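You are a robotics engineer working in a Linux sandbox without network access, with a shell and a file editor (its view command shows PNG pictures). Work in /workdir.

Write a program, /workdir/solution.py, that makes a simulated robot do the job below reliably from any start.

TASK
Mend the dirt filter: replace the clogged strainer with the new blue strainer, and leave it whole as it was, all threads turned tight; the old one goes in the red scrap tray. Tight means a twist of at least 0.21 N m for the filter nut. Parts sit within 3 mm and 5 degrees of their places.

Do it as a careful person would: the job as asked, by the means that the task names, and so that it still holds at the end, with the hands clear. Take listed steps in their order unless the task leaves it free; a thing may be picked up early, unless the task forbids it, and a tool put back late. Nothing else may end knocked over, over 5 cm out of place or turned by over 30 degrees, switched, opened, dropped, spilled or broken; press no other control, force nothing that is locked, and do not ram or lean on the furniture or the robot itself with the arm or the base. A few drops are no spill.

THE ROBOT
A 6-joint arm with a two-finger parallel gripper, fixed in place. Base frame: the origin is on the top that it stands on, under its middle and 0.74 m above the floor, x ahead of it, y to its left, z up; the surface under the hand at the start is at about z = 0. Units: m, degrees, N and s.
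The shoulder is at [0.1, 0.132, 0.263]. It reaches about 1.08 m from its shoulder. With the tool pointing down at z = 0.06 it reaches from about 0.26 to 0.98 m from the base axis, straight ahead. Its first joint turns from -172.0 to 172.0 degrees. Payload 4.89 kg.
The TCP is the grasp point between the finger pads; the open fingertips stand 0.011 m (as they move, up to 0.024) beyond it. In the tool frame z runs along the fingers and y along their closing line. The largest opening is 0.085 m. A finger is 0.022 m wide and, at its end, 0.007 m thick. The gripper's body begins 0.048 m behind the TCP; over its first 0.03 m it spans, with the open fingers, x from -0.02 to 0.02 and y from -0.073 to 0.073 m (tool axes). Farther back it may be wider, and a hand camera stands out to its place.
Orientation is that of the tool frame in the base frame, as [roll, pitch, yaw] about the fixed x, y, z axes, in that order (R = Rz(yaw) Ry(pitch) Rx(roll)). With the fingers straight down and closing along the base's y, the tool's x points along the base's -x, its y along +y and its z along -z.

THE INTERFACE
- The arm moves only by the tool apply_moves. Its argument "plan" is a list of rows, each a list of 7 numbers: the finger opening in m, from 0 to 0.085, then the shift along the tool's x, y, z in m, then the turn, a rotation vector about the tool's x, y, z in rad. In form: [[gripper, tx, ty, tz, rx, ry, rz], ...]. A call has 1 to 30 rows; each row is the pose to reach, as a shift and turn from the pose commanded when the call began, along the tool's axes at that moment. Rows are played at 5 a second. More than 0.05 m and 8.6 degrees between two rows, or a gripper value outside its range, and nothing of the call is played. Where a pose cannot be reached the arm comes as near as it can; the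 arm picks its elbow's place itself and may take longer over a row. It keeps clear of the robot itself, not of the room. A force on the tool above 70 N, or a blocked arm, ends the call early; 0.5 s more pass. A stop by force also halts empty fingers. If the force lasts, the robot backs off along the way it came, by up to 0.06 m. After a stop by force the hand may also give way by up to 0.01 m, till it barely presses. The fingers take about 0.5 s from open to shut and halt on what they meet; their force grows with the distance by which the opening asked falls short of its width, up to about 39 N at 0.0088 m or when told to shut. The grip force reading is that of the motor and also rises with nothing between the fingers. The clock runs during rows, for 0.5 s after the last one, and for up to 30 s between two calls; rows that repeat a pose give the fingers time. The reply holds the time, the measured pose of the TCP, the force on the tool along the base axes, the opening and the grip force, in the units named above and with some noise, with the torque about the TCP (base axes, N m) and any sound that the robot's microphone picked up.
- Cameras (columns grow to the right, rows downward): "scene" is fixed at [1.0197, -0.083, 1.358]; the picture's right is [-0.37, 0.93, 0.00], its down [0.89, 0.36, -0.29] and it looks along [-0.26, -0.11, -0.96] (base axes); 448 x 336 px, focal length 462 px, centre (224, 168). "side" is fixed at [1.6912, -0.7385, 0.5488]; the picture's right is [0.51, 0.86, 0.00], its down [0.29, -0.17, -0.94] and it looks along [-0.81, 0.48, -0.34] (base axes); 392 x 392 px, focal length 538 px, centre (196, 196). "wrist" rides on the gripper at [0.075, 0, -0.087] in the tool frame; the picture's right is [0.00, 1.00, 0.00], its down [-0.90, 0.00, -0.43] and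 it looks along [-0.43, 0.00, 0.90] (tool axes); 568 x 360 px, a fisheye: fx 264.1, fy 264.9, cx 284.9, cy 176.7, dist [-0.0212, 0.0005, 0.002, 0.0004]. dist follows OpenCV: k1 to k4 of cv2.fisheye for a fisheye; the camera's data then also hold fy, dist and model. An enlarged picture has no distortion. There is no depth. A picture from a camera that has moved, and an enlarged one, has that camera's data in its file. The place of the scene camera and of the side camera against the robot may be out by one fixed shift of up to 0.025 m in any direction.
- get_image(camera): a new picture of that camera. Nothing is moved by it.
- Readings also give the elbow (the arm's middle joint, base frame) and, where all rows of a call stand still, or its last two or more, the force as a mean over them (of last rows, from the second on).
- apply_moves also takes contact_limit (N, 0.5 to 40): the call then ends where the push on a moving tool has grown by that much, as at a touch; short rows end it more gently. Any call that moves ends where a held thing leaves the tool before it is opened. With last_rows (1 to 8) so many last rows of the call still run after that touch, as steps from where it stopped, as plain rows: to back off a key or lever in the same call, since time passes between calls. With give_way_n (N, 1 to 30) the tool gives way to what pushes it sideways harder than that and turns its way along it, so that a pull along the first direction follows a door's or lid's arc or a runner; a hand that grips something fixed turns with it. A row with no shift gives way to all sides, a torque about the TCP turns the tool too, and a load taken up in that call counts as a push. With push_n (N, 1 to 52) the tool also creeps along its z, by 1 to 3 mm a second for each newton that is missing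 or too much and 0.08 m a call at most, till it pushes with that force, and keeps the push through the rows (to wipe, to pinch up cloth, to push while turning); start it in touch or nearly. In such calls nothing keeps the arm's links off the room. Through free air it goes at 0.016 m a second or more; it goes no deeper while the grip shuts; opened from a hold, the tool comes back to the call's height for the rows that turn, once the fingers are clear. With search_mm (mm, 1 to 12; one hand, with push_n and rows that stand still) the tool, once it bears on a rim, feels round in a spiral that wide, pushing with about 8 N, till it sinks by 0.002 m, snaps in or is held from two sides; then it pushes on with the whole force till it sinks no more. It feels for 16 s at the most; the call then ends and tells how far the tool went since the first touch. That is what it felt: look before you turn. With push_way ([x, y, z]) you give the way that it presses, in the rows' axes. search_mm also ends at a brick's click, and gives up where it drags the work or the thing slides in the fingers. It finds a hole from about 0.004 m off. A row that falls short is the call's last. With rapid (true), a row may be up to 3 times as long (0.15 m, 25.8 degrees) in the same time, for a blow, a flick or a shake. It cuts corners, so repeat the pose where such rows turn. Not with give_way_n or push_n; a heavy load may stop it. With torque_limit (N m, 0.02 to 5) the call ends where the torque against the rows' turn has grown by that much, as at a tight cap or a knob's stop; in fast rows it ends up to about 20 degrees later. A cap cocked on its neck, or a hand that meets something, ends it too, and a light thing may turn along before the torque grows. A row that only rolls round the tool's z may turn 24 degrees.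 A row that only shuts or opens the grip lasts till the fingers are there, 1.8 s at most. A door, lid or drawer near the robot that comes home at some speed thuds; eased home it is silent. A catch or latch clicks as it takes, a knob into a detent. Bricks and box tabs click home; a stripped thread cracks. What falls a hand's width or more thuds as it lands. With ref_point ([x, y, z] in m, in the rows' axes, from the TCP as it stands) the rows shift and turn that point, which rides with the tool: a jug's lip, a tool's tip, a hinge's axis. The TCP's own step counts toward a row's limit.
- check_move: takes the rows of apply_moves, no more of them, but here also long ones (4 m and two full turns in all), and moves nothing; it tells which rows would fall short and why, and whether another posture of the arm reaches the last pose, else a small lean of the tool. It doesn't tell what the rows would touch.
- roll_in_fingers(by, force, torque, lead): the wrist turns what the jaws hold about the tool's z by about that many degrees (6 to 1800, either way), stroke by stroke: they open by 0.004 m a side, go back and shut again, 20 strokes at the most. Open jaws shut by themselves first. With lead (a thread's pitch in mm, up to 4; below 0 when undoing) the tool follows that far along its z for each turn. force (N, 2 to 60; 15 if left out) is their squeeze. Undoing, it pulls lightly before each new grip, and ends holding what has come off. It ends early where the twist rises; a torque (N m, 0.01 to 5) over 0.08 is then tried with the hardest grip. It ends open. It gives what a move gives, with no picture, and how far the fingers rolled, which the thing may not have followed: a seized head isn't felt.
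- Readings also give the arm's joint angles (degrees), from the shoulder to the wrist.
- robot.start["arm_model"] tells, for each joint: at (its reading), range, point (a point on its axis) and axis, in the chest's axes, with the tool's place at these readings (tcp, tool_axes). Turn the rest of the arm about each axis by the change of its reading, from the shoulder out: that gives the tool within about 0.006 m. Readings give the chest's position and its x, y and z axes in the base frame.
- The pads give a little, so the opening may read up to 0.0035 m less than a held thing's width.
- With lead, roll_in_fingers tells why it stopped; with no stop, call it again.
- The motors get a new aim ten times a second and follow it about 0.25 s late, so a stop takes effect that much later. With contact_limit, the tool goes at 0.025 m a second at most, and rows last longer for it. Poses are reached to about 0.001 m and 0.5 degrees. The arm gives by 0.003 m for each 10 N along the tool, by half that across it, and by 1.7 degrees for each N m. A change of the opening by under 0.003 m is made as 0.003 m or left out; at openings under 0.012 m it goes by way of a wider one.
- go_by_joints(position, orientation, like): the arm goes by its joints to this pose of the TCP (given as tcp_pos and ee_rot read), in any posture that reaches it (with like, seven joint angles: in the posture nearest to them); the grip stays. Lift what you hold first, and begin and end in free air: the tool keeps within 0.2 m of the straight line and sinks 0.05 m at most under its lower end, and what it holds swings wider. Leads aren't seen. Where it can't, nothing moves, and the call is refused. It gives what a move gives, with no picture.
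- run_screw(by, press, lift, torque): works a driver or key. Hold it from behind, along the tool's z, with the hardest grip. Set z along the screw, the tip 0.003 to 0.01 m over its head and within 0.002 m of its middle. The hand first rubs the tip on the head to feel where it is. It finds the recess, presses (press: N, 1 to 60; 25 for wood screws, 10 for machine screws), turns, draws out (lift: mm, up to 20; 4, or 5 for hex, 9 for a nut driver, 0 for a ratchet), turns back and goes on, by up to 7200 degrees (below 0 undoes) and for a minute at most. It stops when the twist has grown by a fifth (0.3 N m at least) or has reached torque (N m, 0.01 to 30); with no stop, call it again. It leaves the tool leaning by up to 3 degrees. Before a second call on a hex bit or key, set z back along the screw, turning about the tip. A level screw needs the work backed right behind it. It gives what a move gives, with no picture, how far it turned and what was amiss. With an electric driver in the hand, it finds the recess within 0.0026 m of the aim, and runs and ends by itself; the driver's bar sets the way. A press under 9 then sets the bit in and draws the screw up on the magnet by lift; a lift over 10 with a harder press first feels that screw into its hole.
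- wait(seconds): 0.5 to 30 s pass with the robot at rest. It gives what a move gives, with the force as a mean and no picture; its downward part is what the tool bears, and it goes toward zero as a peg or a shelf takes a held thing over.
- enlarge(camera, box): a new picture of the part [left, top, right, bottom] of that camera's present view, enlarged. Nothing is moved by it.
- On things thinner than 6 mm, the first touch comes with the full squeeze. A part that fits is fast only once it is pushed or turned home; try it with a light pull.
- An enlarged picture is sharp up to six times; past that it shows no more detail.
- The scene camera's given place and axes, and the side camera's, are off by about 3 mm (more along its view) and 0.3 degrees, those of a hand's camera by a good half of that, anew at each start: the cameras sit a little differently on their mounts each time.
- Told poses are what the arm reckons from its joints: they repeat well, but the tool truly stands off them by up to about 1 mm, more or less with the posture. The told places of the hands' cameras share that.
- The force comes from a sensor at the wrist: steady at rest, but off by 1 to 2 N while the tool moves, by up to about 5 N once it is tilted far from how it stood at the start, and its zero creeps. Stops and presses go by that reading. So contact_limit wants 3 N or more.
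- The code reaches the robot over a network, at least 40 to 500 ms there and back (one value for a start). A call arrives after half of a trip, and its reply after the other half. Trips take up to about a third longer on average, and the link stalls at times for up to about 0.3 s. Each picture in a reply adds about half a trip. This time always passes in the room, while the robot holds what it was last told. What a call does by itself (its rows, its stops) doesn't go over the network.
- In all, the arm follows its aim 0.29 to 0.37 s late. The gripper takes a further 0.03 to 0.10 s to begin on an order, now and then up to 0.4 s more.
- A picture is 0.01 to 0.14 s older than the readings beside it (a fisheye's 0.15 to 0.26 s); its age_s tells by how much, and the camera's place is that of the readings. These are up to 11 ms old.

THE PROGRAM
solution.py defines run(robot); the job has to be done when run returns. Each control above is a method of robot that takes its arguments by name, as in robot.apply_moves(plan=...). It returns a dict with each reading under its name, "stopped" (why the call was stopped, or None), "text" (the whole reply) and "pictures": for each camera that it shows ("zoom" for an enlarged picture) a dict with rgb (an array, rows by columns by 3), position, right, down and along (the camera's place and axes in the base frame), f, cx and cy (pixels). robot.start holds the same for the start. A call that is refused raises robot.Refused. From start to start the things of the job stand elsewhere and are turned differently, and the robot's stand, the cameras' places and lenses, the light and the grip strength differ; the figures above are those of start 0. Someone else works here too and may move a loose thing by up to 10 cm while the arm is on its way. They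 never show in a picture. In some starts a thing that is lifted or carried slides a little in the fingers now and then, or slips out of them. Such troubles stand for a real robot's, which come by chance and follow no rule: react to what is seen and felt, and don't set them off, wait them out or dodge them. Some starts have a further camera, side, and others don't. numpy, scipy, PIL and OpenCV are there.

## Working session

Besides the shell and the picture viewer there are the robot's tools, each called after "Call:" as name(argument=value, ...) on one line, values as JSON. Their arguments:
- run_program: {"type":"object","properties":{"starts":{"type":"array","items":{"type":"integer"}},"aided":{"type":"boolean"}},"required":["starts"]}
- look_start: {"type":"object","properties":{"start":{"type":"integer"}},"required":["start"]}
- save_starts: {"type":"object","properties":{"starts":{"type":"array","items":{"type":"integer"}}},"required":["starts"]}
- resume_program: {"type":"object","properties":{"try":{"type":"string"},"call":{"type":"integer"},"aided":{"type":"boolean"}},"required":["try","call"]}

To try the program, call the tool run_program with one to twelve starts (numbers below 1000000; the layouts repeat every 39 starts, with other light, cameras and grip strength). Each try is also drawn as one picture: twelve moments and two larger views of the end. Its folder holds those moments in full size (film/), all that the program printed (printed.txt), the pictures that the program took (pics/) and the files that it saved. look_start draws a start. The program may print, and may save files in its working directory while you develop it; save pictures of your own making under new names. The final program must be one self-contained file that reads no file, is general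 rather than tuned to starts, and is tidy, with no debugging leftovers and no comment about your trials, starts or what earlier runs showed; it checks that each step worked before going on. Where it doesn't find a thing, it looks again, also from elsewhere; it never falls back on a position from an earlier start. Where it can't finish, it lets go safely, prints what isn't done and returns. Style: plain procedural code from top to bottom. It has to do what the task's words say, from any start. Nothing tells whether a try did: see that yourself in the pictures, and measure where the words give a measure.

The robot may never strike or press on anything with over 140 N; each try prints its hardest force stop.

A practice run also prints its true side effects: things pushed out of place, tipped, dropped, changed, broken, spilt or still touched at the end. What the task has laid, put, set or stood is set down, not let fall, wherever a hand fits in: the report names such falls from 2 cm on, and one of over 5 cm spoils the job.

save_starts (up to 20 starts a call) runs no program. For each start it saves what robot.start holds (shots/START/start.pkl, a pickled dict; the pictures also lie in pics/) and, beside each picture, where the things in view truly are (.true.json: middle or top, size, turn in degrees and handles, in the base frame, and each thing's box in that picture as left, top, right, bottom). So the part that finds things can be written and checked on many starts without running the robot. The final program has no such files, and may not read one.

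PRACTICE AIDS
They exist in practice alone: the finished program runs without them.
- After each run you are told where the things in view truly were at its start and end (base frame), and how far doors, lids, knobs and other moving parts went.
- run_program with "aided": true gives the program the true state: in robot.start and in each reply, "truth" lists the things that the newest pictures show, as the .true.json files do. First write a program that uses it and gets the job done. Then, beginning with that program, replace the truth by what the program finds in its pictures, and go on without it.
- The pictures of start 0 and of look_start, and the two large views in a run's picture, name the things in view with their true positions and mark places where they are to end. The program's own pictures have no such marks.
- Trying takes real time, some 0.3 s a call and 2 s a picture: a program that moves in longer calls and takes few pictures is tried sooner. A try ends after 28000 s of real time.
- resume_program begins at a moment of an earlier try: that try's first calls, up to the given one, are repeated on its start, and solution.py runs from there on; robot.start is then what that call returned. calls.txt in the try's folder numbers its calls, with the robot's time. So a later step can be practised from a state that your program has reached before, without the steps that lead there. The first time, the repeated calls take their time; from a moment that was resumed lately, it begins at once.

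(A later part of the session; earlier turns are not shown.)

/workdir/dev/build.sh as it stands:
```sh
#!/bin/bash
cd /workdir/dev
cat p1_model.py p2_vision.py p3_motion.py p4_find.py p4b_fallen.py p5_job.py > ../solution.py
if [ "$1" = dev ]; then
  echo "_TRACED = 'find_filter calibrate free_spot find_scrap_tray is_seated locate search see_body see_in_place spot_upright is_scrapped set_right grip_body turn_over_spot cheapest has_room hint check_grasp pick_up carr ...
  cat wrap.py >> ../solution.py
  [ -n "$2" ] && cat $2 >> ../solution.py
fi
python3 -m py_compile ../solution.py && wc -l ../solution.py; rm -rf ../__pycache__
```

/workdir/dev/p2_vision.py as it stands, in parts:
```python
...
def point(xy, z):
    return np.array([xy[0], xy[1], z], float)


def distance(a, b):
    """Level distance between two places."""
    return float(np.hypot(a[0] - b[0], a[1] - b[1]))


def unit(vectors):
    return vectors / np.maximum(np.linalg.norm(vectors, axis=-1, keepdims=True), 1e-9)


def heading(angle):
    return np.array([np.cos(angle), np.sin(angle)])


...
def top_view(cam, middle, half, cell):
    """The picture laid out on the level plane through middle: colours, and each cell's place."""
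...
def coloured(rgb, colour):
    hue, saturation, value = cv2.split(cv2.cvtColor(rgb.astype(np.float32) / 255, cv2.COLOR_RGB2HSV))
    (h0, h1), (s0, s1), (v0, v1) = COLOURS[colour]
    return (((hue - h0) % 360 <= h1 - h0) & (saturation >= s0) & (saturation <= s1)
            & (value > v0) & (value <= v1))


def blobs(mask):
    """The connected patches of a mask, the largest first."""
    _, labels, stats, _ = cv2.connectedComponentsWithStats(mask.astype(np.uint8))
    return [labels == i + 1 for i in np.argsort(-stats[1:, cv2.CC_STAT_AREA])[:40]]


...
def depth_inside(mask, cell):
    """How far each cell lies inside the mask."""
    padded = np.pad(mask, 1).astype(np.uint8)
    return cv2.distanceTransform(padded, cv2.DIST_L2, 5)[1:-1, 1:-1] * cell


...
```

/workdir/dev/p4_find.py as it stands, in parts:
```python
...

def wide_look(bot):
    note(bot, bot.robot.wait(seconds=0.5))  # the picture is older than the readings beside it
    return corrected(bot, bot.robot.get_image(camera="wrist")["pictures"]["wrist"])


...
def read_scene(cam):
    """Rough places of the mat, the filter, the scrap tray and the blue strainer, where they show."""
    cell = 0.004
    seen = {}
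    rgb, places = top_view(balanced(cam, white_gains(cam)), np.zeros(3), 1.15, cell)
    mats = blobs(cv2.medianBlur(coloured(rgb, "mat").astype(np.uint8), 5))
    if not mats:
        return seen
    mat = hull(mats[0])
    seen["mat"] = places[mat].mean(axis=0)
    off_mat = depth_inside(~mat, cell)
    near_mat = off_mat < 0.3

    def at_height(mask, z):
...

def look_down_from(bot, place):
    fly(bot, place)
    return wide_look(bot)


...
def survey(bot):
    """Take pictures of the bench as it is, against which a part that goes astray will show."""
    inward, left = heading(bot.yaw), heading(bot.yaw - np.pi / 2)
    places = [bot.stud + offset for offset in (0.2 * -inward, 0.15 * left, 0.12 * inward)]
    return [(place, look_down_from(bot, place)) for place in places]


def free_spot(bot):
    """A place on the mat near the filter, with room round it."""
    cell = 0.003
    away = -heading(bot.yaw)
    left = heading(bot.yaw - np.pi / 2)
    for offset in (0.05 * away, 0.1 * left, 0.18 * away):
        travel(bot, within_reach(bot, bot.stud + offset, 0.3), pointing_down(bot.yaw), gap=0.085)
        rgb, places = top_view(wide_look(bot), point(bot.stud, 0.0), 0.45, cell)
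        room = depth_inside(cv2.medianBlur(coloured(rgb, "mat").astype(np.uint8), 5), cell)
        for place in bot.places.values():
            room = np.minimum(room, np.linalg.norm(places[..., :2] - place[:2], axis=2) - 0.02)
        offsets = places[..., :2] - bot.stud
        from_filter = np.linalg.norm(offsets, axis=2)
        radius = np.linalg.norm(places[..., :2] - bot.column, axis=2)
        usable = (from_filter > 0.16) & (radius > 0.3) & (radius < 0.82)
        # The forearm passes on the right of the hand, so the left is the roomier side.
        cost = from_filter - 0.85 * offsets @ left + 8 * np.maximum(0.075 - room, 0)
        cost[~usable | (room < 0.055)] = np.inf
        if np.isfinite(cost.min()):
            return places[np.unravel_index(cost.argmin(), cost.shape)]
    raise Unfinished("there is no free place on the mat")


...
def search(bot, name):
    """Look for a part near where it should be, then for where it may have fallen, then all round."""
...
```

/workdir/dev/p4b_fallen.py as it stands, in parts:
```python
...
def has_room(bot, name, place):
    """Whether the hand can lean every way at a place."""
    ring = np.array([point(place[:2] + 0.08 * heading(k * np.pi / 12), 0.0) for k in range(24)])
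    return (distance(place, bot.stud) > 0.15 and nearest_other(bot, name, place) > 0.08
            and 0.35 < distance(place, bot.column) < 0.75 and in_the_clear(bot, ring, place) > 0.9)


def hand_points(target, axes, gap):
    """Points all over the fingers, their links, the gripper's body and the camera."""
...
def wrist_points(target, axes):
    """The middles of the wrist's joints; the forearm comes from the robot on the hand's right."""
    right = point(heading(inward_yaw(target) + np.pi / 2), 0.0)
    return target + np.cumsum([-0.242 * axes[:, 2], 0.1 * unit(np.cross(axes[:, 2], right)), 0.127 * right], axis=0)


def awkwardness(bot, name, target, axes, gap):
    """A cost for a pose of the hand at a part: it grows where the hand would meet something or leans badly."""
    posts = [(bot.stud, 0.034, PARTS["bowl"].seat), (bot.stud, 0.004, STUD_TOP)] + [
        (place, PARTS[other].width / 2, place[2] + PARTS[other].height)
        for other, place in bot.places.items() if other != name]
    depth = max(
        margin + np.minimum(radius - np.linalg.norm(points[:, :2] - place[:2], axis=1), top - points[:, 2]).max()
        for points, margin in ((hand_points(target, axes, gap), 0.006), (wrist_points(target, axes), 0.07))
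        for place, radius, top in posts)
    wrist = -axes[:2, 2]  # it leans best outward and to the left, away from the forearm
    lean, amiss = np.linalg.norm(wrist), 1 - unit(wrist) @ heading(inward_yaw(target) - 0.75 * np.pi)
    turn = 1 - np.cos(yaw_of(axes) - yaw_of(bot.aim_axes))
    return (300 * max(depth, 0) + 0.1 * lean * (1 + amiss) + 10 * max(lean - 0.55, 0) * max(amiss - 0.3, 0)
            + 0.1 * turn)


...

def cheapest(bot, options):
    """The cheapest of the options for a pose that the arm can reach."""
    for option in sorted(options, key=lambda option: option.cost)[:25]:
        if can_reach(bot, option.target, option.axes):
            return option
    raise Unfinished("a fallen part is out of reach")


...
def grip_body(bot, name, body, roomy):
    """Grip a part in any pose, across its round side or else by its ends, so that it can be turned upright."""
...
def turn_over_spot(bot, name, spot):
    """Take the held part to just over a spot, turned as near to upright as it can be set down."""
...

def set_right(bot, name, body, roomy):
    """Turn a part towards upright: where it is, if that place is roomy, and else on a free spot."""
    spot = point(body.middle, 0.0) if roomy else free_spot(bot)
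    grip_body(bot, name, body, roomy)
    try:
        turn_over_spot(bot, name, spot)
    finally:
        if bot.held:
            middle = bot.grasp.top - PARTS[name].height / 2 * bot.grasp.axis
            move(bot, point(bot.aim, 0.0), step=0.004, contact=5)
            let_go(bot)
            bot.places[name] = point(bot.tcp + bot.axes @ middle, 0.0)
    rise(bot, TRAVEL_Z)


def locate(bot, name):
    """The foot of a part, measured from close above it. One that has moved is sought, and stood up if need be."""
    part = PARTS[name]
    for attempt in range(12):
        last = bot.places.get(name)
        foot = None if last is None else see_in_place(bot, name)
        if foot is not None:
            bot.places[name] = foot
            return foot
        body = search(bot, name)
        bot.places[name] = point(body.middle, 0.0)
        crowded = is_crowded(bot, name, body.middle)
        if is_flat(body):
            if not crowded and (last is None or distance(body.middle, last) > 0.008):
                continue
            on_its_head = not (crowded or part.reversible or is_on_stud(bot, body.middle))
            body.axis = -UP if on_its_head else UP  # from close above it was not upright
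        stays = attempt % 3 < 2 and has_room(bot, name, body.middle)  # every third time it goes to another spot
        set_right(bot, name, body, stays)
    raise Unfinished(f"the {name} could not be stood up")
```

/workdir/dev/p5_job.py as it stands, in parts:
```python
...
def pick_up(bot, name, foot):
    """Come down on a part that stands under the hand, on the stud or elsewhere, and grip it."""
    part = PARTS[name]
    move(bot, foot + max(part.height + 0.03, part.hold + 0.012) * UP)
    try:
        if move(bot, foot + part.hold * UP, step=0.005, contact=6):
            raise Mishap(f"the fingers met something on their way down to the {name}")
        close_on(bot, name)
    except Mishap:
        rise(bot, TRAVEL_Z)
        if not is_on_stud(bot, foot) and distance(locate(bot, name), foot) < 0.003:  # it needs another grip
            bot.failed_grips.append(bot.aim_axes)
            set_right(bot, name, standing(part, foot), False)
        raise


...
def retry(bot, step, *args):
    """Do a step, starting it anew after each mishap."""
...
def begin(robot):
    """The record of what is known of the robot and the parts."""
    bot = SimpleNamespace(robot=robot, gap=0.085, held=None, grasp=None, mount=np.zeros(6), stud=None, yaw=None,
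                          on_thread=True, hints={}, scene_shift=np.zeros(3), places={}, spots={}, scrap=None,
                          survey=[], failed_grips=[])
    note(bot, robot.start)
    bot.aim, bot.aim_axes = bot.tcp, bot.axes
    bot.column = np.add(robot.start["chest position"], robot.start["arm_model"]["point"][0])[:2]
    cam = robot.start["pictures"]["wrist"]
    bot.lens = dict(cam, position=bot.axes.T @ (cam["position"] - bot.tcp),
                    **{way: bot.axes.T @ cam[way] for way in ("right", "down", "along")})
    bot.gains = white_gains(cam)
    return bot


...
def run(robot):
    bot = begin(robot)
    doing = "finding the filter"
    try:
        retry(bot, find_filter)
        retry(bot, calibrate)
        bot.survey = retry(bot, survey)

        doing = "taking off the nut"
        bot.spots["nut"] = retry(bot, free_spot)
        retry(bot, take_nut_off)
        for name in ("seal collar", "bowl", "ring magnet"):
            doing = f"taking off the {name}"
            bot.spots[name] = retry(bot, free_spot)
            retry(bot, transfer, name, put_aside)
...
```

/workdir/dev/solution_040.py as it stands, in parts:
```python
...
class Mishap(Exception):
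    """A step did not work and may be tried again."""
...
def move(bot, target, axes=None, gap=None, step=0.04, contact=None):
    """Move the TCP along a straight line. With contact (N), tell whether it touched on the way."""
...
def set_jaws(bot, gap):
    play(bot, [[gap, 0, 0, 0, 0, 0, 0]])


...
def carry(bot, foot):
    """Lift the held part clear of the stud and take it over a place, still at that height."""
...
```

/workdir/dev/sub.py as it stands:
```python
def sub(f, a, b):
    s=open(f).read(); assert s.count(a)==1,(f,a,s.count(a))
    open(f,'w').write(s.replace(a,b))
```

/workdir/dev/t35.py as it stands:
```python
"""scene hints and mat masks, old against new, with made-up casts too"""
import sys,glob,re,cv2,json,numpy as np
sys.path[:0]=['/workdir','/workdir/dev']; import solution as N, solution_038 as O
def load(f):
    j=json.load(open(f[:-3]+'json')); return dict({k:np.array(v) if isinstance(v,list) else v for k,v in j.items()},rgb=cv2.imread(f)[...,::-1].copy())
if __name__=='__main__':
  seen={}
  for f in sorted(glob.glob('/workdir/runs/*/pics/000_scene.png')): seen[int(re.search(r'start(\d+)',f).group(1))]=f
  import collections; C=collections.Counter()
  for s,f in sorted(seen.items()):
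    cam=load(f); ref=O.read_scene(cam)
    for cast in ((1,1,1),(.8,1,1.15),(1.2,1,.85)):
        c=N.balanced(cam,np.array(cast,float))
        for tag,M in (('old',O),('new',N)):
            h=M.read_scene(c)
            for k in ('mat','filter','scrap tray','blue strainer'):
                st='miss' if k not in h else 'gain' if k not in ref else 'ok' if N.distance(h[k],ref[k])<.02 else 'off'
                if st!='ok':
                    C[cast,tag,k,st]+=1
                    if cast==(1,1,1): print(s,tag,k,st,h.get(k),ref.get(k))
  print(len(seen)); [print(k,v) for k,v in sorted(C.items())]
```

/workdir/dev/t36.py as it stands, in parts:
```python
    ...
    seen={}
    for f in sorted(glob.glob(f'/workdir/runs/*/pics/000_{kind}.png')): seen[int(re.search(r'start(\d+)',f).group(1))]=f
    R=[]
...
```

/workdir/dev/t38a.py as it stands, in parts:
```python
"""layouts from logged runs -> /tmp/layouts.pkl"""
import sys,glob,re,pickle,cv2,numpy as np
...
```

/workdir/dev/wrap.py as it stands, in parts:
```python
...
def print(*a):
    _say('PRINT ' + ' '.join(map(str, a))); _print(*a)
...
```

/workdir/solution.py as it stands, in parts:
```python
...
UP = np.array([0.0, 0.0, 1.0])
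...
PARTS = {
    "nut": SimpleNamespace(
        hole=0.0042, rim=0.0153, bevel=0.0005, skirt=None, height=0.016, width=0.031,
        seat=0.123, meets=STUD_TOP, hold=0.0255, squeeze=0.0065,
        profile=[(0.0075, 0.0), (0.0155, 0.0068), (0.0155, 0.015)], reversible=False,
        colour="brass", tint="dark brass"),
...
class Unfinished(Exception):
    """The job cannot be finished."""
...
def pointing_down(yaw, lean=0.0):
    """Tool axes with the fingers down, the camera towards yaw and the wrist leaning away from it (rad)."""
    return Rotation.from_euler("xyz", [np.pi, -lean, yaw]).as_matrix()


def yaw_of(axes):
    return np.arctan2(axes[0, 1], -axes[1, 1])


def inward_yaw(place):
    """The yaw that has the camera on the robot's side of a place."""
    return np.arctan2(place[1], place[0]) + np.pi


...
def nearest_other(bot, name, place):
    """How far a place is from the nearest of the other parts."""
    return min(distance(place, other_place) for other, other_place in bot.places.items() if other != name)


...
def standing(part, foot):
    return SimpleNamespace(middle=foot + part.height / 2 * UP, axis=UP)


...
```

View /tmp/m.png

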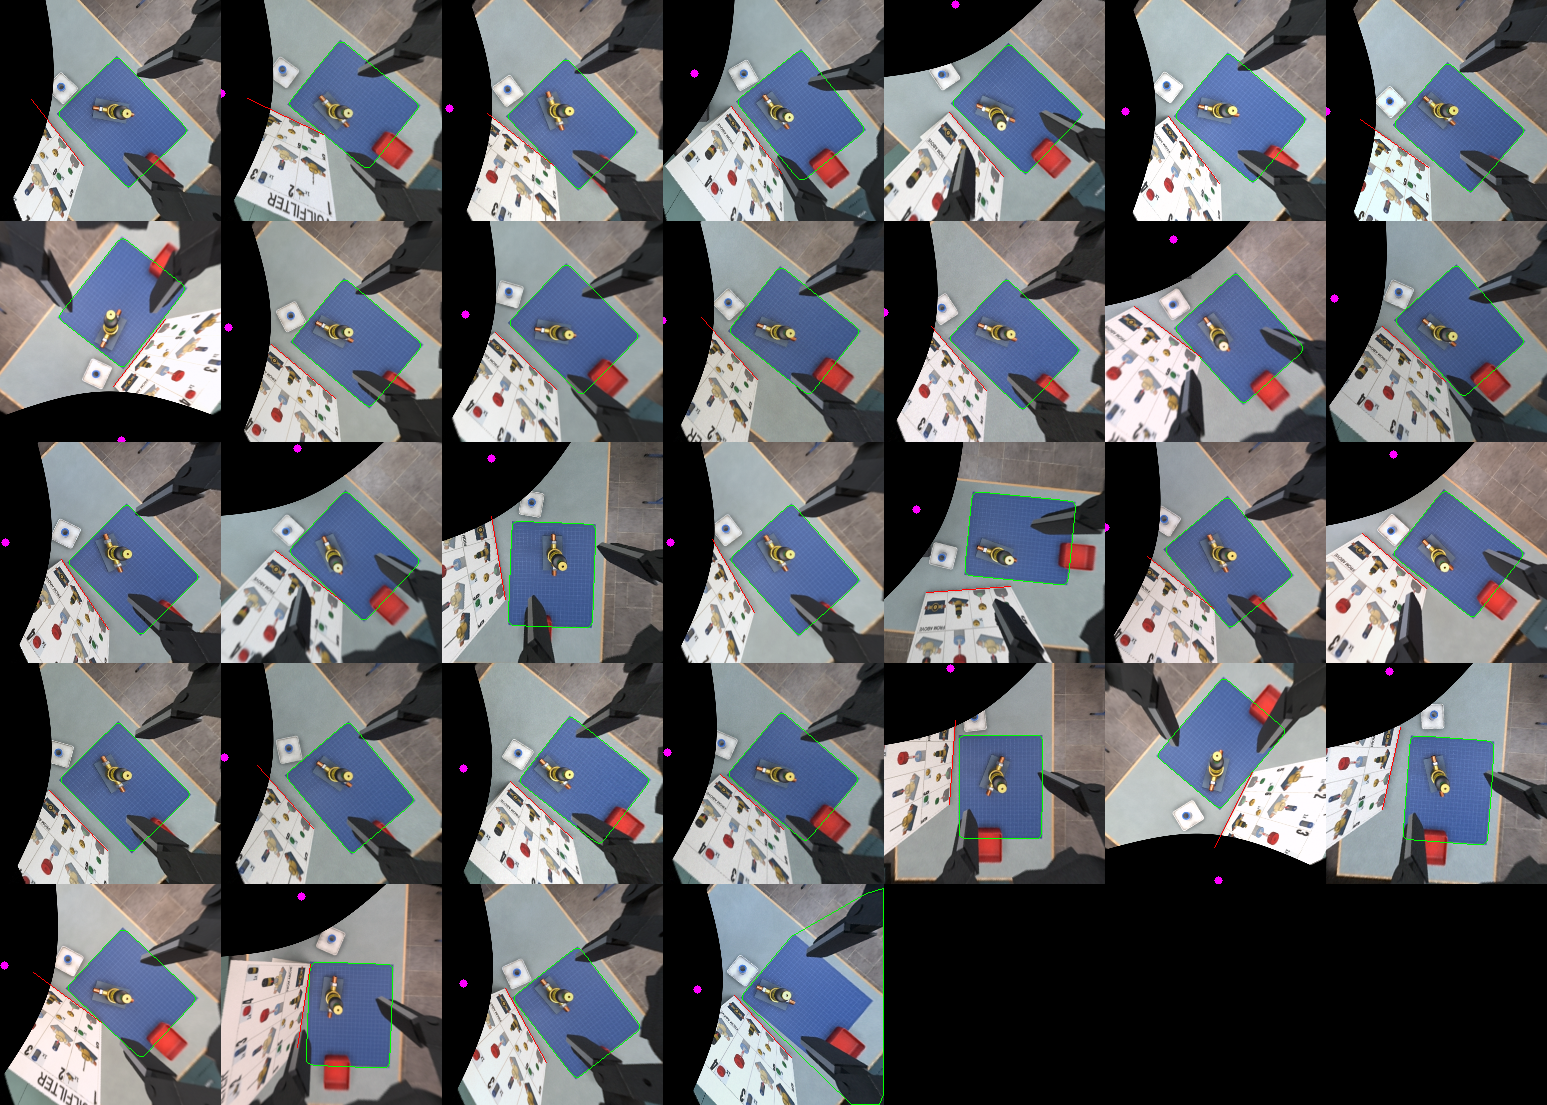

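```bash
cd /workdir/dev && cat > t39.py <<'E'
from t35 import *
np.set_printoptions(precision=3,suppress=True,linewidth=200)
for kind in ('wrist','scene'):
    seen={}
    for f in sorted(glob.glob(f'/workdir/runs/*/pics/000_{kind}.png')): seen[int(re.search(r'start(\d+)',f).group(1))]=f
    D=[]
    for s,f in sorted(seen.items()):
        im=load(f)['rgb']; ref=im
        if kind=='wrist':
            fs=sorted(glob.glob(f.replace('000_','*_')))
            if len(fs)<3: continue
            ref=load(fs[1])['rgb']
        m=cv2.erode(N.blobs(cv2.medianBlur(O.coloured(ref,'mat').astype(np.uint8),5))[0].astype(np.uint8),None,iterations=2)>0
        D.append((s,cv2.blur(im,(3,3)).reshape(-1,3),np.median(ref[m],axis=0)))
    for lim in (245,230,215,200):
        for pc in (99,97,95,90):
            R=[]
            for s,px,mat in D:
                p=px.min(1)*(px.max(1)<lim); w=np.median(px[p>=np.percentile(p,pc)],axis=0)+1; c=mat/w; R.append(np.log(c[[0,2]]/c[1]))
            R=np.array(R); d=R-np.median(R,0); print(kind,lim,pc,np.median(R,0),R.std(0),d.min(0),d.max(0),[D[i][0] for i in np.argsort(-np.abs(d).max(1))[:3]])
E
python t39.py
```

```text
wrist 245 99 [-0.241  0.411] [0.032 0.022] [-0.07  -0.084] [0.1   0.057] [105, 214, 63]
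wrist 245 97 [-0.238  0.413] [0.036 0.019] [-0.085 -0.081] [0.097 0.049] [105, 142, 37]
wrist 245 95 [-0.218  0.412] [0.034 0.018] [-0.072 -0.08 ] [0.081 0.046] [105, 142, 16]
wrist 245 90 [-0.195  0.412] [0.034 0.018] [-0.1   -0.079] [0.053 0.057] [161, 16, 105]
wrist 230 99 [-0.235  0.412] [0.037 0.023] [-0.112 -0.085] [0.101 0.126] [37, 105, 142]
wrist 230 97 [-0.202  0.412] [0.037 0.019] [-0.089 -0.087] [0.052 0.056] [16, 105, 135]
wrist 230 95 [-0.194  0.411] [0.034 0.018] [-0.091 -0.081] [0.044 0.063] [16, 161, 105]
wrist 230 90 [-0.189  0.412] [0.031 0.018] [-0.103 -0.102] [0.038 0.053] [161, 105, 144]
wrist 215 99 [-0.215  0.411] [0.039 0.023] [-0.139 -0.091] [0.074 0.135] [37, 105, 16]
wrist 215 97 [-0.189  0.411] [0.034 0.019] [-0.099 -0.091] [0.039 0.058] [16, 105, 144]
wrist 215 95 [-0.189  0.409] [0.03  0.017] [-0.097 -0.081] [0.044 0.055] [16, 144, 161]
wrist 215 90 [-0.189  0.411] [0.025 0.017] [-0.106 -0.08 ] [0.036 0.054] [161, 16, 144]
wrist 200 99 [-0.191  0.408] [0.037 0.02 ] [-0.145 -0.105] [0.049 0.076] [37, 105, 16]
wrist 200 97 [-0.186  0.408] [0.031 0.018] [-0.122 -0.091] [0.036 0.051] [37, 144, 16]
wrist 200 95 [-0.188  0.41 ] [0.028 0.017] [-0.107 -0.085] [0.044 0.05 ] [144, 37, 161]
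wrist 200 90 [-0.189  0.411] [0.026 0.016] [-0.106 -0.079] [0.036 0.054] [144, 37, 207]
scene 245 99 [-0.234  0.406] [0.021 0.019] [-0.059 -0.1  ] [0.113 0.026] [33, 51, 119]
scene 245 97 [-0.236  0.41 ] [0.02  0.015] [-0.046 -0.045] [0.09  0.027] [145, 51, 102]
scene 245 95 [-0.236  0.411] [0.026 0.016] [-0.07  -0.047] [0.106 0.028] [134, 145, 63]
scene 245 90 [-0.229  0.409] [0.034 0.017] [-0.035 -0.045] [0.081 0.036] [134, 63, 145]
scene 230 99 [-0.234  0.41 ] [0.021 0.015] [-0.058 -0.046] [0.084 0.028] [145, 51, 102]
scene 230 97 [-0.235  0.409] [0.028 0.016] [-0.042 -0.046] [0.093 0.029] [134, 145, 63]
scene 230 95 [-0.226  0.403] [0.033 0.017] [-0.037 -0.039] [0.084 0.041] [134, 145, 63]
scene 230 90 [-0.176  0.394] [0.037 0.016] [-0.088 -0.033] [0.043 0.047] [170, 106, 199]
scene 215 99 [-0.232  0.407] [0.025 0.016] [-0.056 -0.05 ] [0.093 0.034] [51, 145, 202]
scene 215 97 [-0.206  0.397] [0.036 0.017] [-0.058 -0.036] [0.072 0.04 ] [156, 51, 134]
scene 215 95 [-0.174  0.393] [0.034 0.016] [-0.09  -0.026] [0.041 0.045] [170, 59, 118]
scene 215 90 [-0.17   0.393] [0.026 0.013] [-0.091 -0.03 ] [0.032 0.042] [170, 161, 59]
scene 200 99 [-0.211  0.397] [0.036 0.017] [-0.051 -0.041] [0.077 0.043] [156, 51, 134]
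scene 200 97 [-0.171  0.392] [0.029 0.014] [-0.085 -0.033] [0.038 0.044] [172, 170, 161]
scene 200 95 [-0.169  0.392] [0.022 0.013] [-0.084 -0.03 ] [0.031 0.045] [161, 172, 170]
scene 200 90 [-0.168  0.394] [0.015 0.01 ] [-0.077 -0.03 ] [0.031 0.026] [172, 204, 51]
```

```bash
cd /workdir/dev && python - <<'E'
from sub import sub
sub('p2_vision.py','''def blobs(mask):''','''def mat_in(rgb):
    """Where a top view shows the mat, without its grid lines and without dark things that look bluish."""
    mask = coloured(rgb, "mat").astype(np.uint8)
    return cv2.medianBlur(mask * (rgb[..., 2] > 0.5 * cv2.mean(rgb, mask)[2]), 5)


def blobs(mask):''')
sub('p4_find.py','''mats = blobs(cv2.medianBlur(coloured(rgb, "mat").astype(np.uint8), 5))''','''mats = blobs(mat_in(rgb))''')
sub('p4_find.py','''depth_inside(cv2.medianBlur(coloured(rgb, "mat").astype(np.uint8), 5), cell)''','''depth_inside(mat_in(rgb), cell)''')
sub('p4_find.py','''    """Take pictures of the bench as it is, against which a part that goes astray will show."""
''','''    """Take pictures of the bench, against which a part that goes astray will show, and outline the mat."""
''')
sub('p4_find.py','''    return [(place, look_down_from(bot, place)) for place in places]
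''','''    bot.survey = [(place, look_down_from(bot, place)) for place in places]
    views, cells = zip(*(top_view(cam, point(bot.stud, 0.0), 0.55, 0.005) for _, cam in bot.survey))
    mats = blobs(np.any([mat_in(rgb) for rgb in views], axis=0))
    if not mats:
        raise Unfinished("the mat was not found")
    bot.mat = cv2.convexHull(np.float32(cells[0][mats[0], :2]))
''')
sub('p5_job.py','''bot.survey = retry(bot, survey)''','''retry(bot, survey)''')
sub('p5_job.py','''survey=[], failed_grips=[])''','''survey=[], mat=None, failed_grips=[])''')
sub('p4b_fallen.py','''    depth = max(
        margin + np.minimum(radius - np.linalg.norm(points[:, :2] - place[:2], axis=1), top - points[:, 2]).max()
        for points, margin in ((hand_points(target, axes, gap), 0.006), (wrist_points(target, axes), 0.07))
        for place, radius, top in posts)
''','''    joints = wrist_points(target, axes)
    depth = max(
        margin + np.minimum(radius - np.linalg.norm(points[:, :2] - place[:2], axis=1), top - points[:, 2]).max()
        for points, margin in ((hand_points(target, axes, gap), 0.006), (joints, 0.07))
        for place, radius, top in posts)
    x, y, z = joints[-1]  # the forearm may meet the leaflet, which leans back from the mat's edge
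    overhang = 0.08 - cv2.pointPolygonTest(bot.mat, (x, y), True) - 0.55 * z
''')
sub('p4b_fallen.py','''    return (300 * max(depth, 0) + 0.1 * lean * (1 + amiss) + 10 * max(lean - 0.55, 0) * max(amiss - 0.3, 0)
            + 0.1 * turn)''','''    return (300 * max(depth, 0) + 30 * max(overhang, 0) + 0.1 * lean * (1 + amiss)
            + 10 * max(lean - 0.55, 0) * max(amiss - 0.3, 0) + 0.1 * turn)''')
E
./build.sh; cat > t38.py <<'E'
# offline: regrips and leaflet penetration on real layouts
import sys,pickle,numpy as np
from collections import Counter
src=open(sys.argv[1]).read()
for a in sys.argv[2:]: o,n=a.split('=>'); assert o in src,o; src=src.replace(o,n)
G={}; exec(src,G); globals().update(G)
Ls=pickle.load(open('/tmp/layouts.pkl','rb'))
def _move(bot,target,axes=None,gap=None,**k):
    bot.tcp=bot.aim=np.array(target)
    if axes is not None: bot.axes=bot.aim_axes=axes
    if gap is not None: bot.gap=gap
    return False
def _close(bot,name,width): bot.gap=width-0.006; bot.held=name
def _reach(bot,t,ax): return all(.2<np.linalg.norm(wrist_points(p,ax)[-1]-point(bot.column,.263))<.81 for p in (t,point(t,.19)))
G.update(move=_move,travel=_move,face=lambda *a:None,can_reach=_reach,close_on=_close,fly=lambda bot,p:_move(bot,point(p,0.36),pointing_down(inward_yaw(p))))
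def pen(L,t,ax,gap):
    c=point(L['leaf']['centre'],0); a=np.radians(L['leaf']['yaw']); M=np.column_stack([point(heading(a),0),point(heading(a-np.pi/2),0),UP]); best=-1
    for P,r in ((hand_points(t,ax,gap),0.),(wrist_points(t,ax),.055)):
        x,y,z=((P-c)@M).T; ok=(abs(x)<.21+.7*r)&(z-r<.265)&(y>-.12)
        if ok.any(): best=max(best,np.minimum(.0965-.555*z+1.14*r-y,(.265+r-z)*2.5)[ok].max())
    return best
_ch=G['cheapest']; H=[]
def ch(bot,o):
    r=_ch(bot,o); H.append(pen(L,r.target,r.axes,.06)); return r
G['cheapest']=ch
C=Counter(); PP=[]
for key,L in sorted(Ls.items()):
    rng=np.random.default_rng(key)
    bot=SimpleNamespace(column=L['column'],stud=L['stud'],yaw=inward_yaw(L['stud']),hints={},gap=0.085)
    it_=iter(L['cams']); G['look_down_from']=lambda *a:next(it_); G['wide_look']=lambda b:L['cams'][3]
    bot.survey=survey(bot) or bot.survey
    for it in range(18):
        rng=np.random.default_rng(key*100+it)
        name=list(PARTS)[it%6]; part=PARTS[name]; bot.failed_grips=[]
        bot.places={n:(L['spots'][k] if k<it%6 else point(bot.stud,PARTS[n].seat)) for k,n in enumerate(list(PARTS)[:4]) if n!=name}
        c=np.array(L['leaf']['centre'][:2]); a=np.radians(L['leaf']['yaw'])
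        while True:
            spot=point(bot.stud+rng.uniform(.08,.33)*heading(rng.uniform(0,7)),0)
            if (spot[:2]-c)@heading(a-np.pi/2)>.0965+.03 and .3<distance(spot,bot.column)<.85: break
        p0=spot; axis=unit(point(heading(rng.uniform(0,7)),rng.normal()*0.05)); H.clear(); step=0
        try:
          for step in range(1,13):
            body=SimpleNamespace(middle=spot+0.012*UP,axis=axis); bot.places[name]=spot
            roomy=step%3>0 and has_room(bot,name,spot)
            if not roomy: spot=free_spot(bot)
            grip_body(bot,name,body,roomy); turn_over_spot(bot,name,spot)
            ax=bot.axes@bot.grasp.axis
            if ax[2]>0.9 or (part.reversible and ax[2]<-.9): break
            axis=unit(point(ax,rng.normal()*0.02)) if abs(ax[2])<.75 else unit(np.array([.05,.02,-1]))
        except Unfinished as e: step=99
        C[step]+=1; PP.append((max(H,default=-1),H[0] if H else -1,max(H[1:],default=-1),(p0[:2]-c)@heading(a-np.pi/2)-.0965))
PP=np.array(PP); print(sys.argv[1:],len(PP),sorted(C.items()))
for k,t in enumerate(('any','first grip','later')): print(' ',t,[int((PP[:,k]>d).sum()) for d in (0,.02,.05)])
print(np.round(PP[PP[:,0]>.04],3).tolist())
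E
(time python t38.py solution_040.py) 2>&1 | cut -c1-600 & python t38.py ../solution.py | cut -c1-600; wait
```

```text
1408 ../solution.py
['solution_040.py'] 576 [(1, 363), (2, 148), (3, 46), (4, 5), (5, 4), (6, 1), (9, 1), (12, 8)]
  any [44, 24, 15]
  first grip [28, 17, 11]
  later [16, 7, 4]
[[0.053, 0.053, -1.0, 0.1], [0.042, 0.042, -0.384, 0.057], [0.072, 0.072, -0.371, 0.039], [0.139, 0.139, -0.061, 0.078], [0.085, -1.0, 0.085, 0.108], [0.063, -0.054, 0.063, 0.044], [0.066, 0.066, -0.407, 0.059], [0.055, -0.372, 0.055, 0.382], [0.169, 0.169, -0.103, 0.039], [0.068, -0.351, 0.068, 0.383], [0.075, 0.075, -0.301, 0.128], [0.043, 0.043, -0.402, 0.193], [0.07, 0.07, -0.172, 0.151], [0.073, 0.073, -0.295, 0.137], [0.08, 0.08, -0.018, 0.1], [0.077, 0.077, -1.0, 0.059], [0.135, 0.135, -0.079, 0.077]]

real	2m35.508s
user	2m30.153s
sys	0m2.873s
['../solution.py'] 576 [(1, 342), (2, 160), (3, 37), (4, 5), (5, 6), (6, 6), (9, 1), (12, 19)]
  any [1, 0, 0]
  first grip [1, 0, 0]
  later [0, 0, 0]
[]
```

```bash
cd /workdir/dev && python - <<'E'
s=open('t38.py').read()
s=s.replace("H.append(pen(L,r.target,r.axes,.06)); return r","H.append(pen(L,r.target,r.axes,.06)); K.append((round(float(r.cost),2),round(np.degrees(yaw_of(r.axes)-inward_yaw(r.target)+np.pi)%360-180),round(np.degrees(np.arcsin(r.axes[2,0]))))); return r").replace("H=[]","H=[]; K=[]")
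s=s.replace("        C[step]+=1;","        if step>5: print(key,it,name,step,'r',round(distance(spot,bot.column),2),'out/left',np.round([(spot[:2]-bot.stud)@-heading(bot.yaw),(spot[:2]-bot.stud)@heading(bot.yaw-np.pi/2)],2),'edge',round(cv2.pointPolygonTest(bot.mat,tuple(spot[:2]),True),2),'other',round(nearest_other(bot,name,spot),3),roomy,K[-4:])\n        C[step]+=1;")
s=s.replace("G['cheapest']=ch","G['cheapest']=ch\n_fs=free_spot; FS={}\ndef free_spot(bot):\n    k=np.round(list(bot.places.values()),3).tobytes()\n    if k not in FS: FS[k]=_fs(bot)\n    return FS[k]")
open('t38.py','w').write(s)
E
python t38.py ../solution.py | cut -c1-260
```

```text
0 8 bowl 6 r 0.67 out/left [0.07 0.15] edge 0.06 other 0.077 False [(1.18, 0, -30), (1.26, 30, -30), (0.9, -150, -15), (0.33, 30, 55)]
6 4 clogged strainer 6 r 0.8 out/left [ 0.25 -0.03] edge 0.08 other 0.096 False [(0.33, 120, -30), (1.23, 120, -30), (0.57, -60, -15), (0.41, 89, 55)]
6 5 blue strainer 6 r 0.8 out/left [ 0.25 -0.03] edge 0.08 other 0.096 False [(0.31, 120, -30), (1.23, 120, -30), (0.66, -60, -15), (0.42, 89, 55)]
6 10 clogged strainer 6 r 0.8 out/left [ 0.25 -0.03] edge 0.08 other 0.096 False [(0.32, 120, -30), (1.23, 120, -30), (0.67, -60, -15), (0.42, 89, 55)]
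6 17 blue strainer 6 r 0.8 out/left [ 0.25 -0.03] edge 0.08 other 0.096 False [(0.34, 120, -30), (1.23, 120, -30), (0.74, -60, -15), (0.42, 89, 55)]
11 0 nut 12 r 0.68 out/left [0.12 0.11] edge 0.08 other 0.161 False [(1.11, 0, -15), (1.18, 0, -15), (1.1, 0, 0), (1.11, 0, 0)]
11 3 ring magnet 12 r 0.82 out/left [0.26 0.01] edge 0.08 other 0.096 False [(1.1, 90, 0), (1.15, 60, 0), (0.54, 150, -30), (1.34, -120, -30)]
11 6 nut 12 r 0.68 out/left [0.12 0.11] edge 0.08 other 0.161 False [(1.11, 0, -15), (1.18, 0, -15), (1.1, 0, 0), (1.11, 0, 0)]
11 9 ring magnet 12 r 0.82 out/left [0.26 0.01] edge 0.08 other 0.096 False [(1.1, -90, 0), (1.21, -90, 0), (1.1, -90, 0), (1.15, -30, 0)]
11 15 ring magnet 12 r 0.82 out/left [0.26 0.01] edge 0.08 other 0.096 False [(1.1, 90, 0), (1.15, 60, 0), (0.58, 150, -30), (1.34, -120, -30)]
16 6 nut 12 r 0.71 out/left [0.15 0.05] edge 0.07 other 0.161 False [(1.11, 0, 0), (1.11, 0, 0), (1.18, 0, 0), (1.11, 0, 0)]
16 12 nut 12 r 0.71 out/left [0.15 0.05] edge 0.07 other 0.161 False [(1.11, 0, 0), (1.11, 0, 0), (1.18, 0, 0), (1.11, 0, 0)]
19 3 ring magnet 12 r 0.66 out/left [0.08 0.15] edge 0.06 other 0.079 False [(0.3, 120, -30), (1.23, 120, -30), (1.03, 30, 0), (1.15, -30, 0)]
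19 5 blue strainer 12 r 0.82 out/left [ 0.25 -0.01] edge 0.08 other 0.094 False [(0.33, 150, -30), (1.25, 120, -30), (1.03, 30, 0), (1.15, -30, 0)]
19 9 ring magnet 12 r 0.66 out/left [0.08 0.15] edge 0.06 other 0.079 False [(0.3, 120, -30), (1.23, 120, -30), (1.03, 30, 0), (1.15, -30, 0)]
19 10 clogged strainer 12 r 0.82 out/left [ 0.25 -0.01] edge 0.08 other 0.094 False [(0.32, 150, -30), (1.25, 120, -30), (1.03, 30, 0), (1.15, -30, 0)]
19 11 blue strainer 12 r 0.82 out/left [ 0.25 -0.01] edge 0.08 other 0.094 False [(0.33, 150, -30), (1.25, 120, -30), (1.03, 30, 0), (1.15, -30, 0)]
19 16 clogged strainer 12 r 0.82 out/left [ 0.25 -0.01] edge 0.08 other 0.094 False [(0.32, 150, -30), (1.25, 120, -30), (1.03, 30, 0), (1.15, -30, 0)]
19 17 blue strainer 12 r 0.82 out/left [ 0.25 -0.01] edge 0.08 other 0.094 False [(0.32, 150, -30), (1.25, 120, -30), (1.03, 30, 0), (1.15, -30, 0)]
21 0 nut 12 r 0.77 out/left [0.15 0.06] edge 0.07 other 0.161 False [(1.1, 0, 0), (1.11, 0, 0), (1.15, 0, 0), (1.11, 0, 0)]
22 3 ring magnet 9 r 0.79 out/left [ 0.25 -0.01] edge 0.08 other 0.095 False [(0.27, 90, -30), (1.25, 120, -30), (0.94, 120, -30), (0.27, 59, 45)]
22 9 ring magnet 6 r 0.79 out/left [ 0.25 -0.01] edge 0.08 other 0.095 False [(0.28, 90, -30), (1.25, 120, -30), (0.94, 120, -30), (0.27, 59, 45)]
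22 15 ring magnet 12 r 0.79 out/left [ 0.25 -0.01] edge 0.08 other 0.095 False [(0.28, 90, -30), (1.25, 120, -30), (0.77, -60, -15), (1.47, 120, -15)]
25 3 ring magnet 12 r 0.81 out/left [0.24 0.06] edge 0.07 other 0.095 False [(1.1, 90, 0), (1.15, 60, 0), (0.92, 150, -15), (1.31, -120, -15)]
25 9 ring magnet 12 r 0.81 out/left [0.24 0.06] edge 0.07 other 0.095 False [(1.1, 90, 0), (1.15, 60, 0), (1.01, -30, 0), (1.11, 0, 0)]
25 15 ring magnet 12 r 0.81 out/left [0.24 0.06] edge 0.07 other 0.095 False [(0.3, 90, -30), (1.25, 120, -30), (0.78, -60, -15), (1.31, -120, -15)]
['../solution.py'] 576 [(1, 342), (2, 160), (3, 37), (4, 5), (5, 6), (6, 6), (9, 1), (12, 19)]
  any [1, 0, 0]
  first grip [1, 0, 0]
  later [0, 0, 0]
[]
```

```bash
cd /workdir/dev && python - <<'E'
from sub import sub
sub('p4_find.py','''def free_spot(bot):
    """A place on the mat near the filter, with room round it."""''','''def free_spot(bot, within=0.82):
    """A place on the mat near the filter, with room round it, and if possible within that range of the arm."""''')
sub('p4_find.py','''        cost = from_filter - 0.85 * offsets @ left + 8 * np.maximum(0.075 - room, 0)
''','''        cost = from_filter - 0.85 * offsets @ left + 8 * (0.075 - room).clip(0) + 4 * (radius - within).clip(0)
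''')
sub('p4b_fallen.py','''    spot = point(body.middle, 0.0) if roomy else free_spot(bot)
    grip_body(bot, name, body, roomy)
''','''    spot = point(body.middle, 0.0) if roomy else free_spot(bot, 0.72)  # farther out the wrist cannot lean
    grip_body(bot, name, body, distance(spot, body.middle) < 0.02)
''')
s=open('t38.py').read()
s=s.replace("FS[k]=_fs(bot)","FS[k]=_fs(bot,WITHIN)").replace("G={};","import re; WITHIN=float(re.search(r'free_spot\\(bot, (0\\.\\d+)',src).group(1)); G={};").replace("grip_body(bot,name,body,roomy)","grip_body(bot,name,body,distance(spot,body.middle)<.02)")
open('t38.py','w').write(s)
E
./build.sh; python t38.py ../solution.py | cut -c1-260 > /tmp/a & python t38.py ../solution.py "bot, 0.72=>bot, 0.66" | cut -c1-260 > /tmp/b; wait; cat /tmp/a /tmp/b
```

```text
1408 ../solution.py
11 0 nut 12 r 0.68 out/left [0.12 0.11] edge 0.08 other 0.161 False [(1.11, 0, -15), (1.18, 0, -15), (1.1, 0, 0), (1.11, 0, 0)]
11 6 nut 12 r 0.68 out/left [0.12 0.11] edge 0.08 other 0.161 False [(1.11, 0, -15), (1.18, 0, -15), (1.1, 0, 0), (1.11, 0, 0)]
16 6 nut 12 r 0.71 out/left [0.15 0.05] edge 0.07 other 0.161 False [(1.11, 0, 0), (1.11, 0, 0), (1.18, 0, 0), (1.11, 0, 0)]
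16 12 nut 12 r 0.71 out/left [0.15 0.05] edge 0.07 other 0.161 False [(1.11, 0, 0), (1.11, 0, 0), (1.18, 0, 0), (1.11, 0, 0)]
19 3 ring magnet 12 r 0.66 out/left [0.08 0.15] edge 0.06 other 0.079 False [(0.3, 120, -30), (1.23, 120, -30), (1.03, 30, 0), (1.15, -30, 0)]
19 9 ring magnet 12 r 0.66 out/left [0.08 0.15] edge 0.06 other 0.079 False [(0.3, 120, -30), (1.23, 120, -30), (1.03, 30, 0), (1.15, -30, 0)]
28 10 clogged strainer 6 r 0.65 out/left [0.08 0.21] edge 0.06 other 0.081 False [(0.26, -120, -30), (1.1, -120, -30), (0.28, -120, -30), (0.15, 30, 55)]
['../solution.py'] 576 [(1, 347), (2, 173), (3, 36), (4, 8), (5, 5), (6, 1), (12, 6)]
  any [1, 0, 0]
  first grip [1, 0, 0]
  later [0, 0, 0]
[]
6 12 nut 12 r 0.7 out/left [0.15 0.07] edge 0.07 other 0.161 False [(1.12, 0, 0), (1.11, 0, 0), (1.23, 0, 0), (1.11, 0, 0)]
11 6 nut 12 r 0.68 out/left [0.11 0.12] edge 0.08 other 0.161 False [(1.11, 0, -15), (1.18, 0, -15), (1.1, 0, 0), (1.11, 0, 0)]
19 8 bowl 6 r 0.66 out/left [0.08 0.15] edge 0.07 other 0.078 False [(1.0, 0, 0), (1.21, 90, 0), (0.42, 0, 45), (0.3, 0, -30)]
['../solution.py', 'bot, 0.72=>bot, 0.66'] 576 [(1, 360), (2, 179), (3, 25), (4, 4), (5, 5), (6, 1), (12, 2)]
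  any [1, 0, 0]
  first grip [1, 0, 0]
  later [0, 0, 0]
[]
```

```bash
cd /workdir/dev && sed -e 's/for key,L in sorted(Ls.items()):/for key,L in [(11,Ls[11])]:/' -e 's/for it in range(18):/for it in (6,):/' -e 's/for step in range(1,13):/for step in range(1,4):/' -e 's/^    r=_ch(bot,o);/    print([(round(float(r.cost),2),round(np.degrees(yaw_of(r.axes)-inward_yaw(r.target)+np.pi)%360-180),round(np.degrees(np.arcsin(r.axes[2,0]))),_reach(bot,r.target,r.axes)) for r in sorted(o,key=lambda r:r.cost)[:9]]); r=_ch(bot,o);/' t38.py > /tmp/t.py && python /tmp/t.py ../solution.py; sed -i -e 's/(11,Ls\[11\])/(19,Ls[19])/' -e 's/it in (6,)/it in (3,)/' /tmp/t.py;  python /tmp/t.py ../solution.py
```

```text
[(1.36, 79, -30, True), (1.6, 78, -15, True), (1.66, -101, 30, True), (1.92, -12, -30, True), (2.06, -12, -15, True), (2.29, -102, 15, True), (2.39, 78, 0, True), (2.49, 168, 30, True), (2.8, -12, 0, True)]
[(1.24, 0, -30, True), (1.26, 30, -30, True), (1.4, -60, -30, True), (1.4, 120, -30, True), (1.4, -91, -30, True), (1.4, -30, -30, True), (1.66, 91, -30, True), (2.1, 30, 55, True), (2.1, -120, -30, True)]
[(1.09, 0, 0, True), (1.15, 90, 0, True), (1.16, 0, 45, True), (1.17, 90, -15, True), (1.24, -89, 30, True), (1.27, 0, 15, True), (1.31, -90, 15, True), (1.34, 0, 55, True), (1.35, 0, -15, True)]
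[(1.11, 0, 0, True), (1.11, 30, 0, True), (1.18, 60, 0, True), (1.26, 90, 0, True), (1.29, -30, 0, True), (1.29, 120, 0, True), (1.31, -60, 0, True), (1.34, -90, 0, True), (1.35, -120, 0, True)]
[(1.11, 0, -15, True), (1.14, 0, -30, True), (1.17, 0, 0, True), (1.19, 90, -15, True), (1.24, 91, -30, True), (1.24, 90, 0, True), (1.25, -89, 30, True), (1.35, -180, 30, True), (1.47, -90, 15, True)]
[(1.18, 0, -15, True), (1.19, 30, -15, True), (1.33, 90, -15, True), (1.34, 60, -15, True), (1.34, -30, -15, True), (1.35, 120, -15, True), (1.36, -60, -15, True), (1.37, -90, -15, True), (2.02, 0, -30, True)]
['../solution.py'] 1 [(3, 1)]
  any [0, 0, 0]
  first grip [0, 0, 0]
  later [0, 0, 0]
[]
[(1.22, 15, -30, True), (1.41, 15, -15, True), (1.65, -165, 30, True), (1.8, 15, 0, True), (2.23, -165, 15, True), (2.65, 15, 15, True), (2.94, -165, 0, True), (3.56, 15, 30, True), (3.72, -165, -15, True)]
[(1.28, 30, 0, True), (1.32, 60, 0, True), (1.35, 30, -15, True), (1.39, 0, 55, False), (1.4, 60, -15, True), (1.42, -120, 0, True), (1.5, -120, 15, True), (1.55, 0, 45, False), (1.9, 90, -15, True)]
[(0.32, 123, -30, True), (0.44, 123, -15, True), (1.02, 33, 0, True), (1.05, -57, 0, True), (1.09, 33, -15, True), (1.1, -57, 15, True), (1.15, 123, 0, True), (1.16, -57, 30, True), (1.18, -147, 0, True)]
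[(0.32, 0, 55, False), (0.61, 0, 45, False), (1.15, -30, 45, False), (1.23, 120, -30, True), (1.66, -30, 55, False), (2.01, -59, 45, True), (2.04, 90, -30, True), (2.63, 120, -15, True), (2.69, 0, -30, True)]
[(1.03, 30, 0, True), (1.05, -60, 0, True), (1.09, 30, -15, True), (1.18, -60, 15, True), (1.2, -150, 0, True), (1.26, -150, 15, True), (1.4, -60, 30, True), (1.45, 120, -15, True), (1.53, 120, -30, True)]
[(1.15, -30, 0, True), (1.15, -60, 0, True), (1.15, 30, 0, True), (1.16, 0, 0, True), (1.18, 60, 0, True), (1.18, 30, 15, True), (1.19, -60, -15, True), (1.19, -30, 15, True), (1.2, 0, 15, True)]
['../solution.py'] 1 [(3, 1)]
  any [0, 0, 0]
  first grip [0, 0, 0]
  later [0, 0, 0]
[]
```

```bash
cd /workdir/dev && python - <<'E'
from sub import sub
sub('p4b_fallen.py','''def set_right(bot, name, body, roomy):
    """Turn a part towards upright: where it is, if that place is roomy, and else on a free spot."""
    spot = point(body.middle, 0.0) if roomy else free_spot(bot, 0.72)  # farther out the wrist cannot lean
    grip_body(bot, name, body, distance(spot, body.middle) < 0.02)
''','''def set_right(bot, name, body, roomy, spot):
    """Take a part from where it lies, which may be roomy or not, and set it on a spot, turned towards upright."""
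    grip_body(bot, name, body, roomy)
''')
sub('p4b_fallen.py','''    part = PARTS[name]
    for attempt in range(12):''','''    part = PARTS[name]
    spot = None
    for attempt in range(12):''')
sub('p4b_fallen.py','''        stays = attempt % 3 < 2 and has_room(bot, name, body.middle)  # every third time it goes to another spot
        set_right(bot, name, body, stays)
''','''        roomy = has_room(bot, name, body.middle) or (spot is not None and distance(body.middle, spot) < 0.02)
        if roomy and not crowded and attempt % 3 < 2:  # every third time it goes to another spot
            spot = point(body.middle, 0.0)
        else:
            spot = free_spot(bot, 0.66)  # farther out the wrist cannot lean
        set_right(bot, name, body, roomy, spot)
''')
sub('p5_job.py','''set_right(bot, name, standing(part, foot), False)''','''set_right(bot, name, standing(part, foot), False, free_spot(bot))''')
s=open('t38.py').read()
s=s.replace("""roomy=step%3>0 and has_room(bot,name,spot)
            if not roomy: spot""","""roomy=step>1 or has_room(bot,name,spot)
            if not roomy or step%3==0: spot""").replace("distance(spot,body.middle)<.02","roomy")
open('t38.py','w').write(s)
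E
./build.sh; python t38.py ../solution.py | cut -c1-260 > /tmp/a & python t38.py ../solution.py "bot, 0.66=>bot, 0.70" | cut -c1-260 > /tmp/b; wait; cat /tmp/a /tmp/b
```

```text
1412 ../solution.py
['../solution.py'] 576 [(1, 360), (2, 212), (3, 2), (4, 2)]
  any [1, 0, 0]
  first grip [1, 0, 0]
  later [0, 0, 0]
[]
['../solution.py', 'bot, 0.66=>bot, 0.70'] 576 [(1, 349), (2, 215), (3, 10), (4, 2)]
  any [1, 0, 0]
  first grip [1, 0, 0]
  later [0, 0, 0]
[]
```

```bash
cd /workdir/dev && cat > x_leaf.py <<'E'
_pa = put_aside; _ps = put_in_scrap; _once = {}
def _topple(bot, name):
    rng = np.random.default_rng(int(abs(bot.stud[0]) * 1e4) + len(name))
    pick = int(abs(bot.stud[1]) * 1e3) % 2
    if name in _once or name not in (('nut', 'bowl', 'clogged strainer'), ('seal collar', 'ring magnet', 'clogged strainer'))[pick]:
        return
    _once[name] = 1
    T = {t['name']: t for _, r in _REC for t in r.get('truth', [])}
    lf, tray = T['dirt filter leaflet'], T['scrap']['top']
    c, a = np.array(lf['centre'][:2]), np.radians(lf['yaw'])
    for _ in range(2000):
        p = c + rng.uniform(-0.24, 0.0) * heading(a) + (0.0965 + rng.uniform(0.07, 0.16)) * heading(a - np.pi / 2)
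        if distance(p, bot.stud) > 0.15 and distance(p, tray) > 0.13:
            break
    else:
        return
    carry(bot, p)
    move(bot, bot.aim, pointing_down(bot.yaw + rng.uniform(0.3, 1.4), np.radians(55)))
    move(bot, point(p, 0.03), step=0.005, contact=5)
    bot.held = None; set_jaws(bot, 0.08); bot.places[name] = point(bot.stud, PARTS[name].seat)
    raise Mishap(f'test: {name} toppled near the leaflet')
def put_aside(bot, name):
    _topple(bot, name); return _pa(bot, name)
def put_in_scrap(bot, name):
    _topple(bot, name); return _ps(bot, name)
E
./build.sh dev x_leaf.py
```

```text
1514 ../solution.py
```

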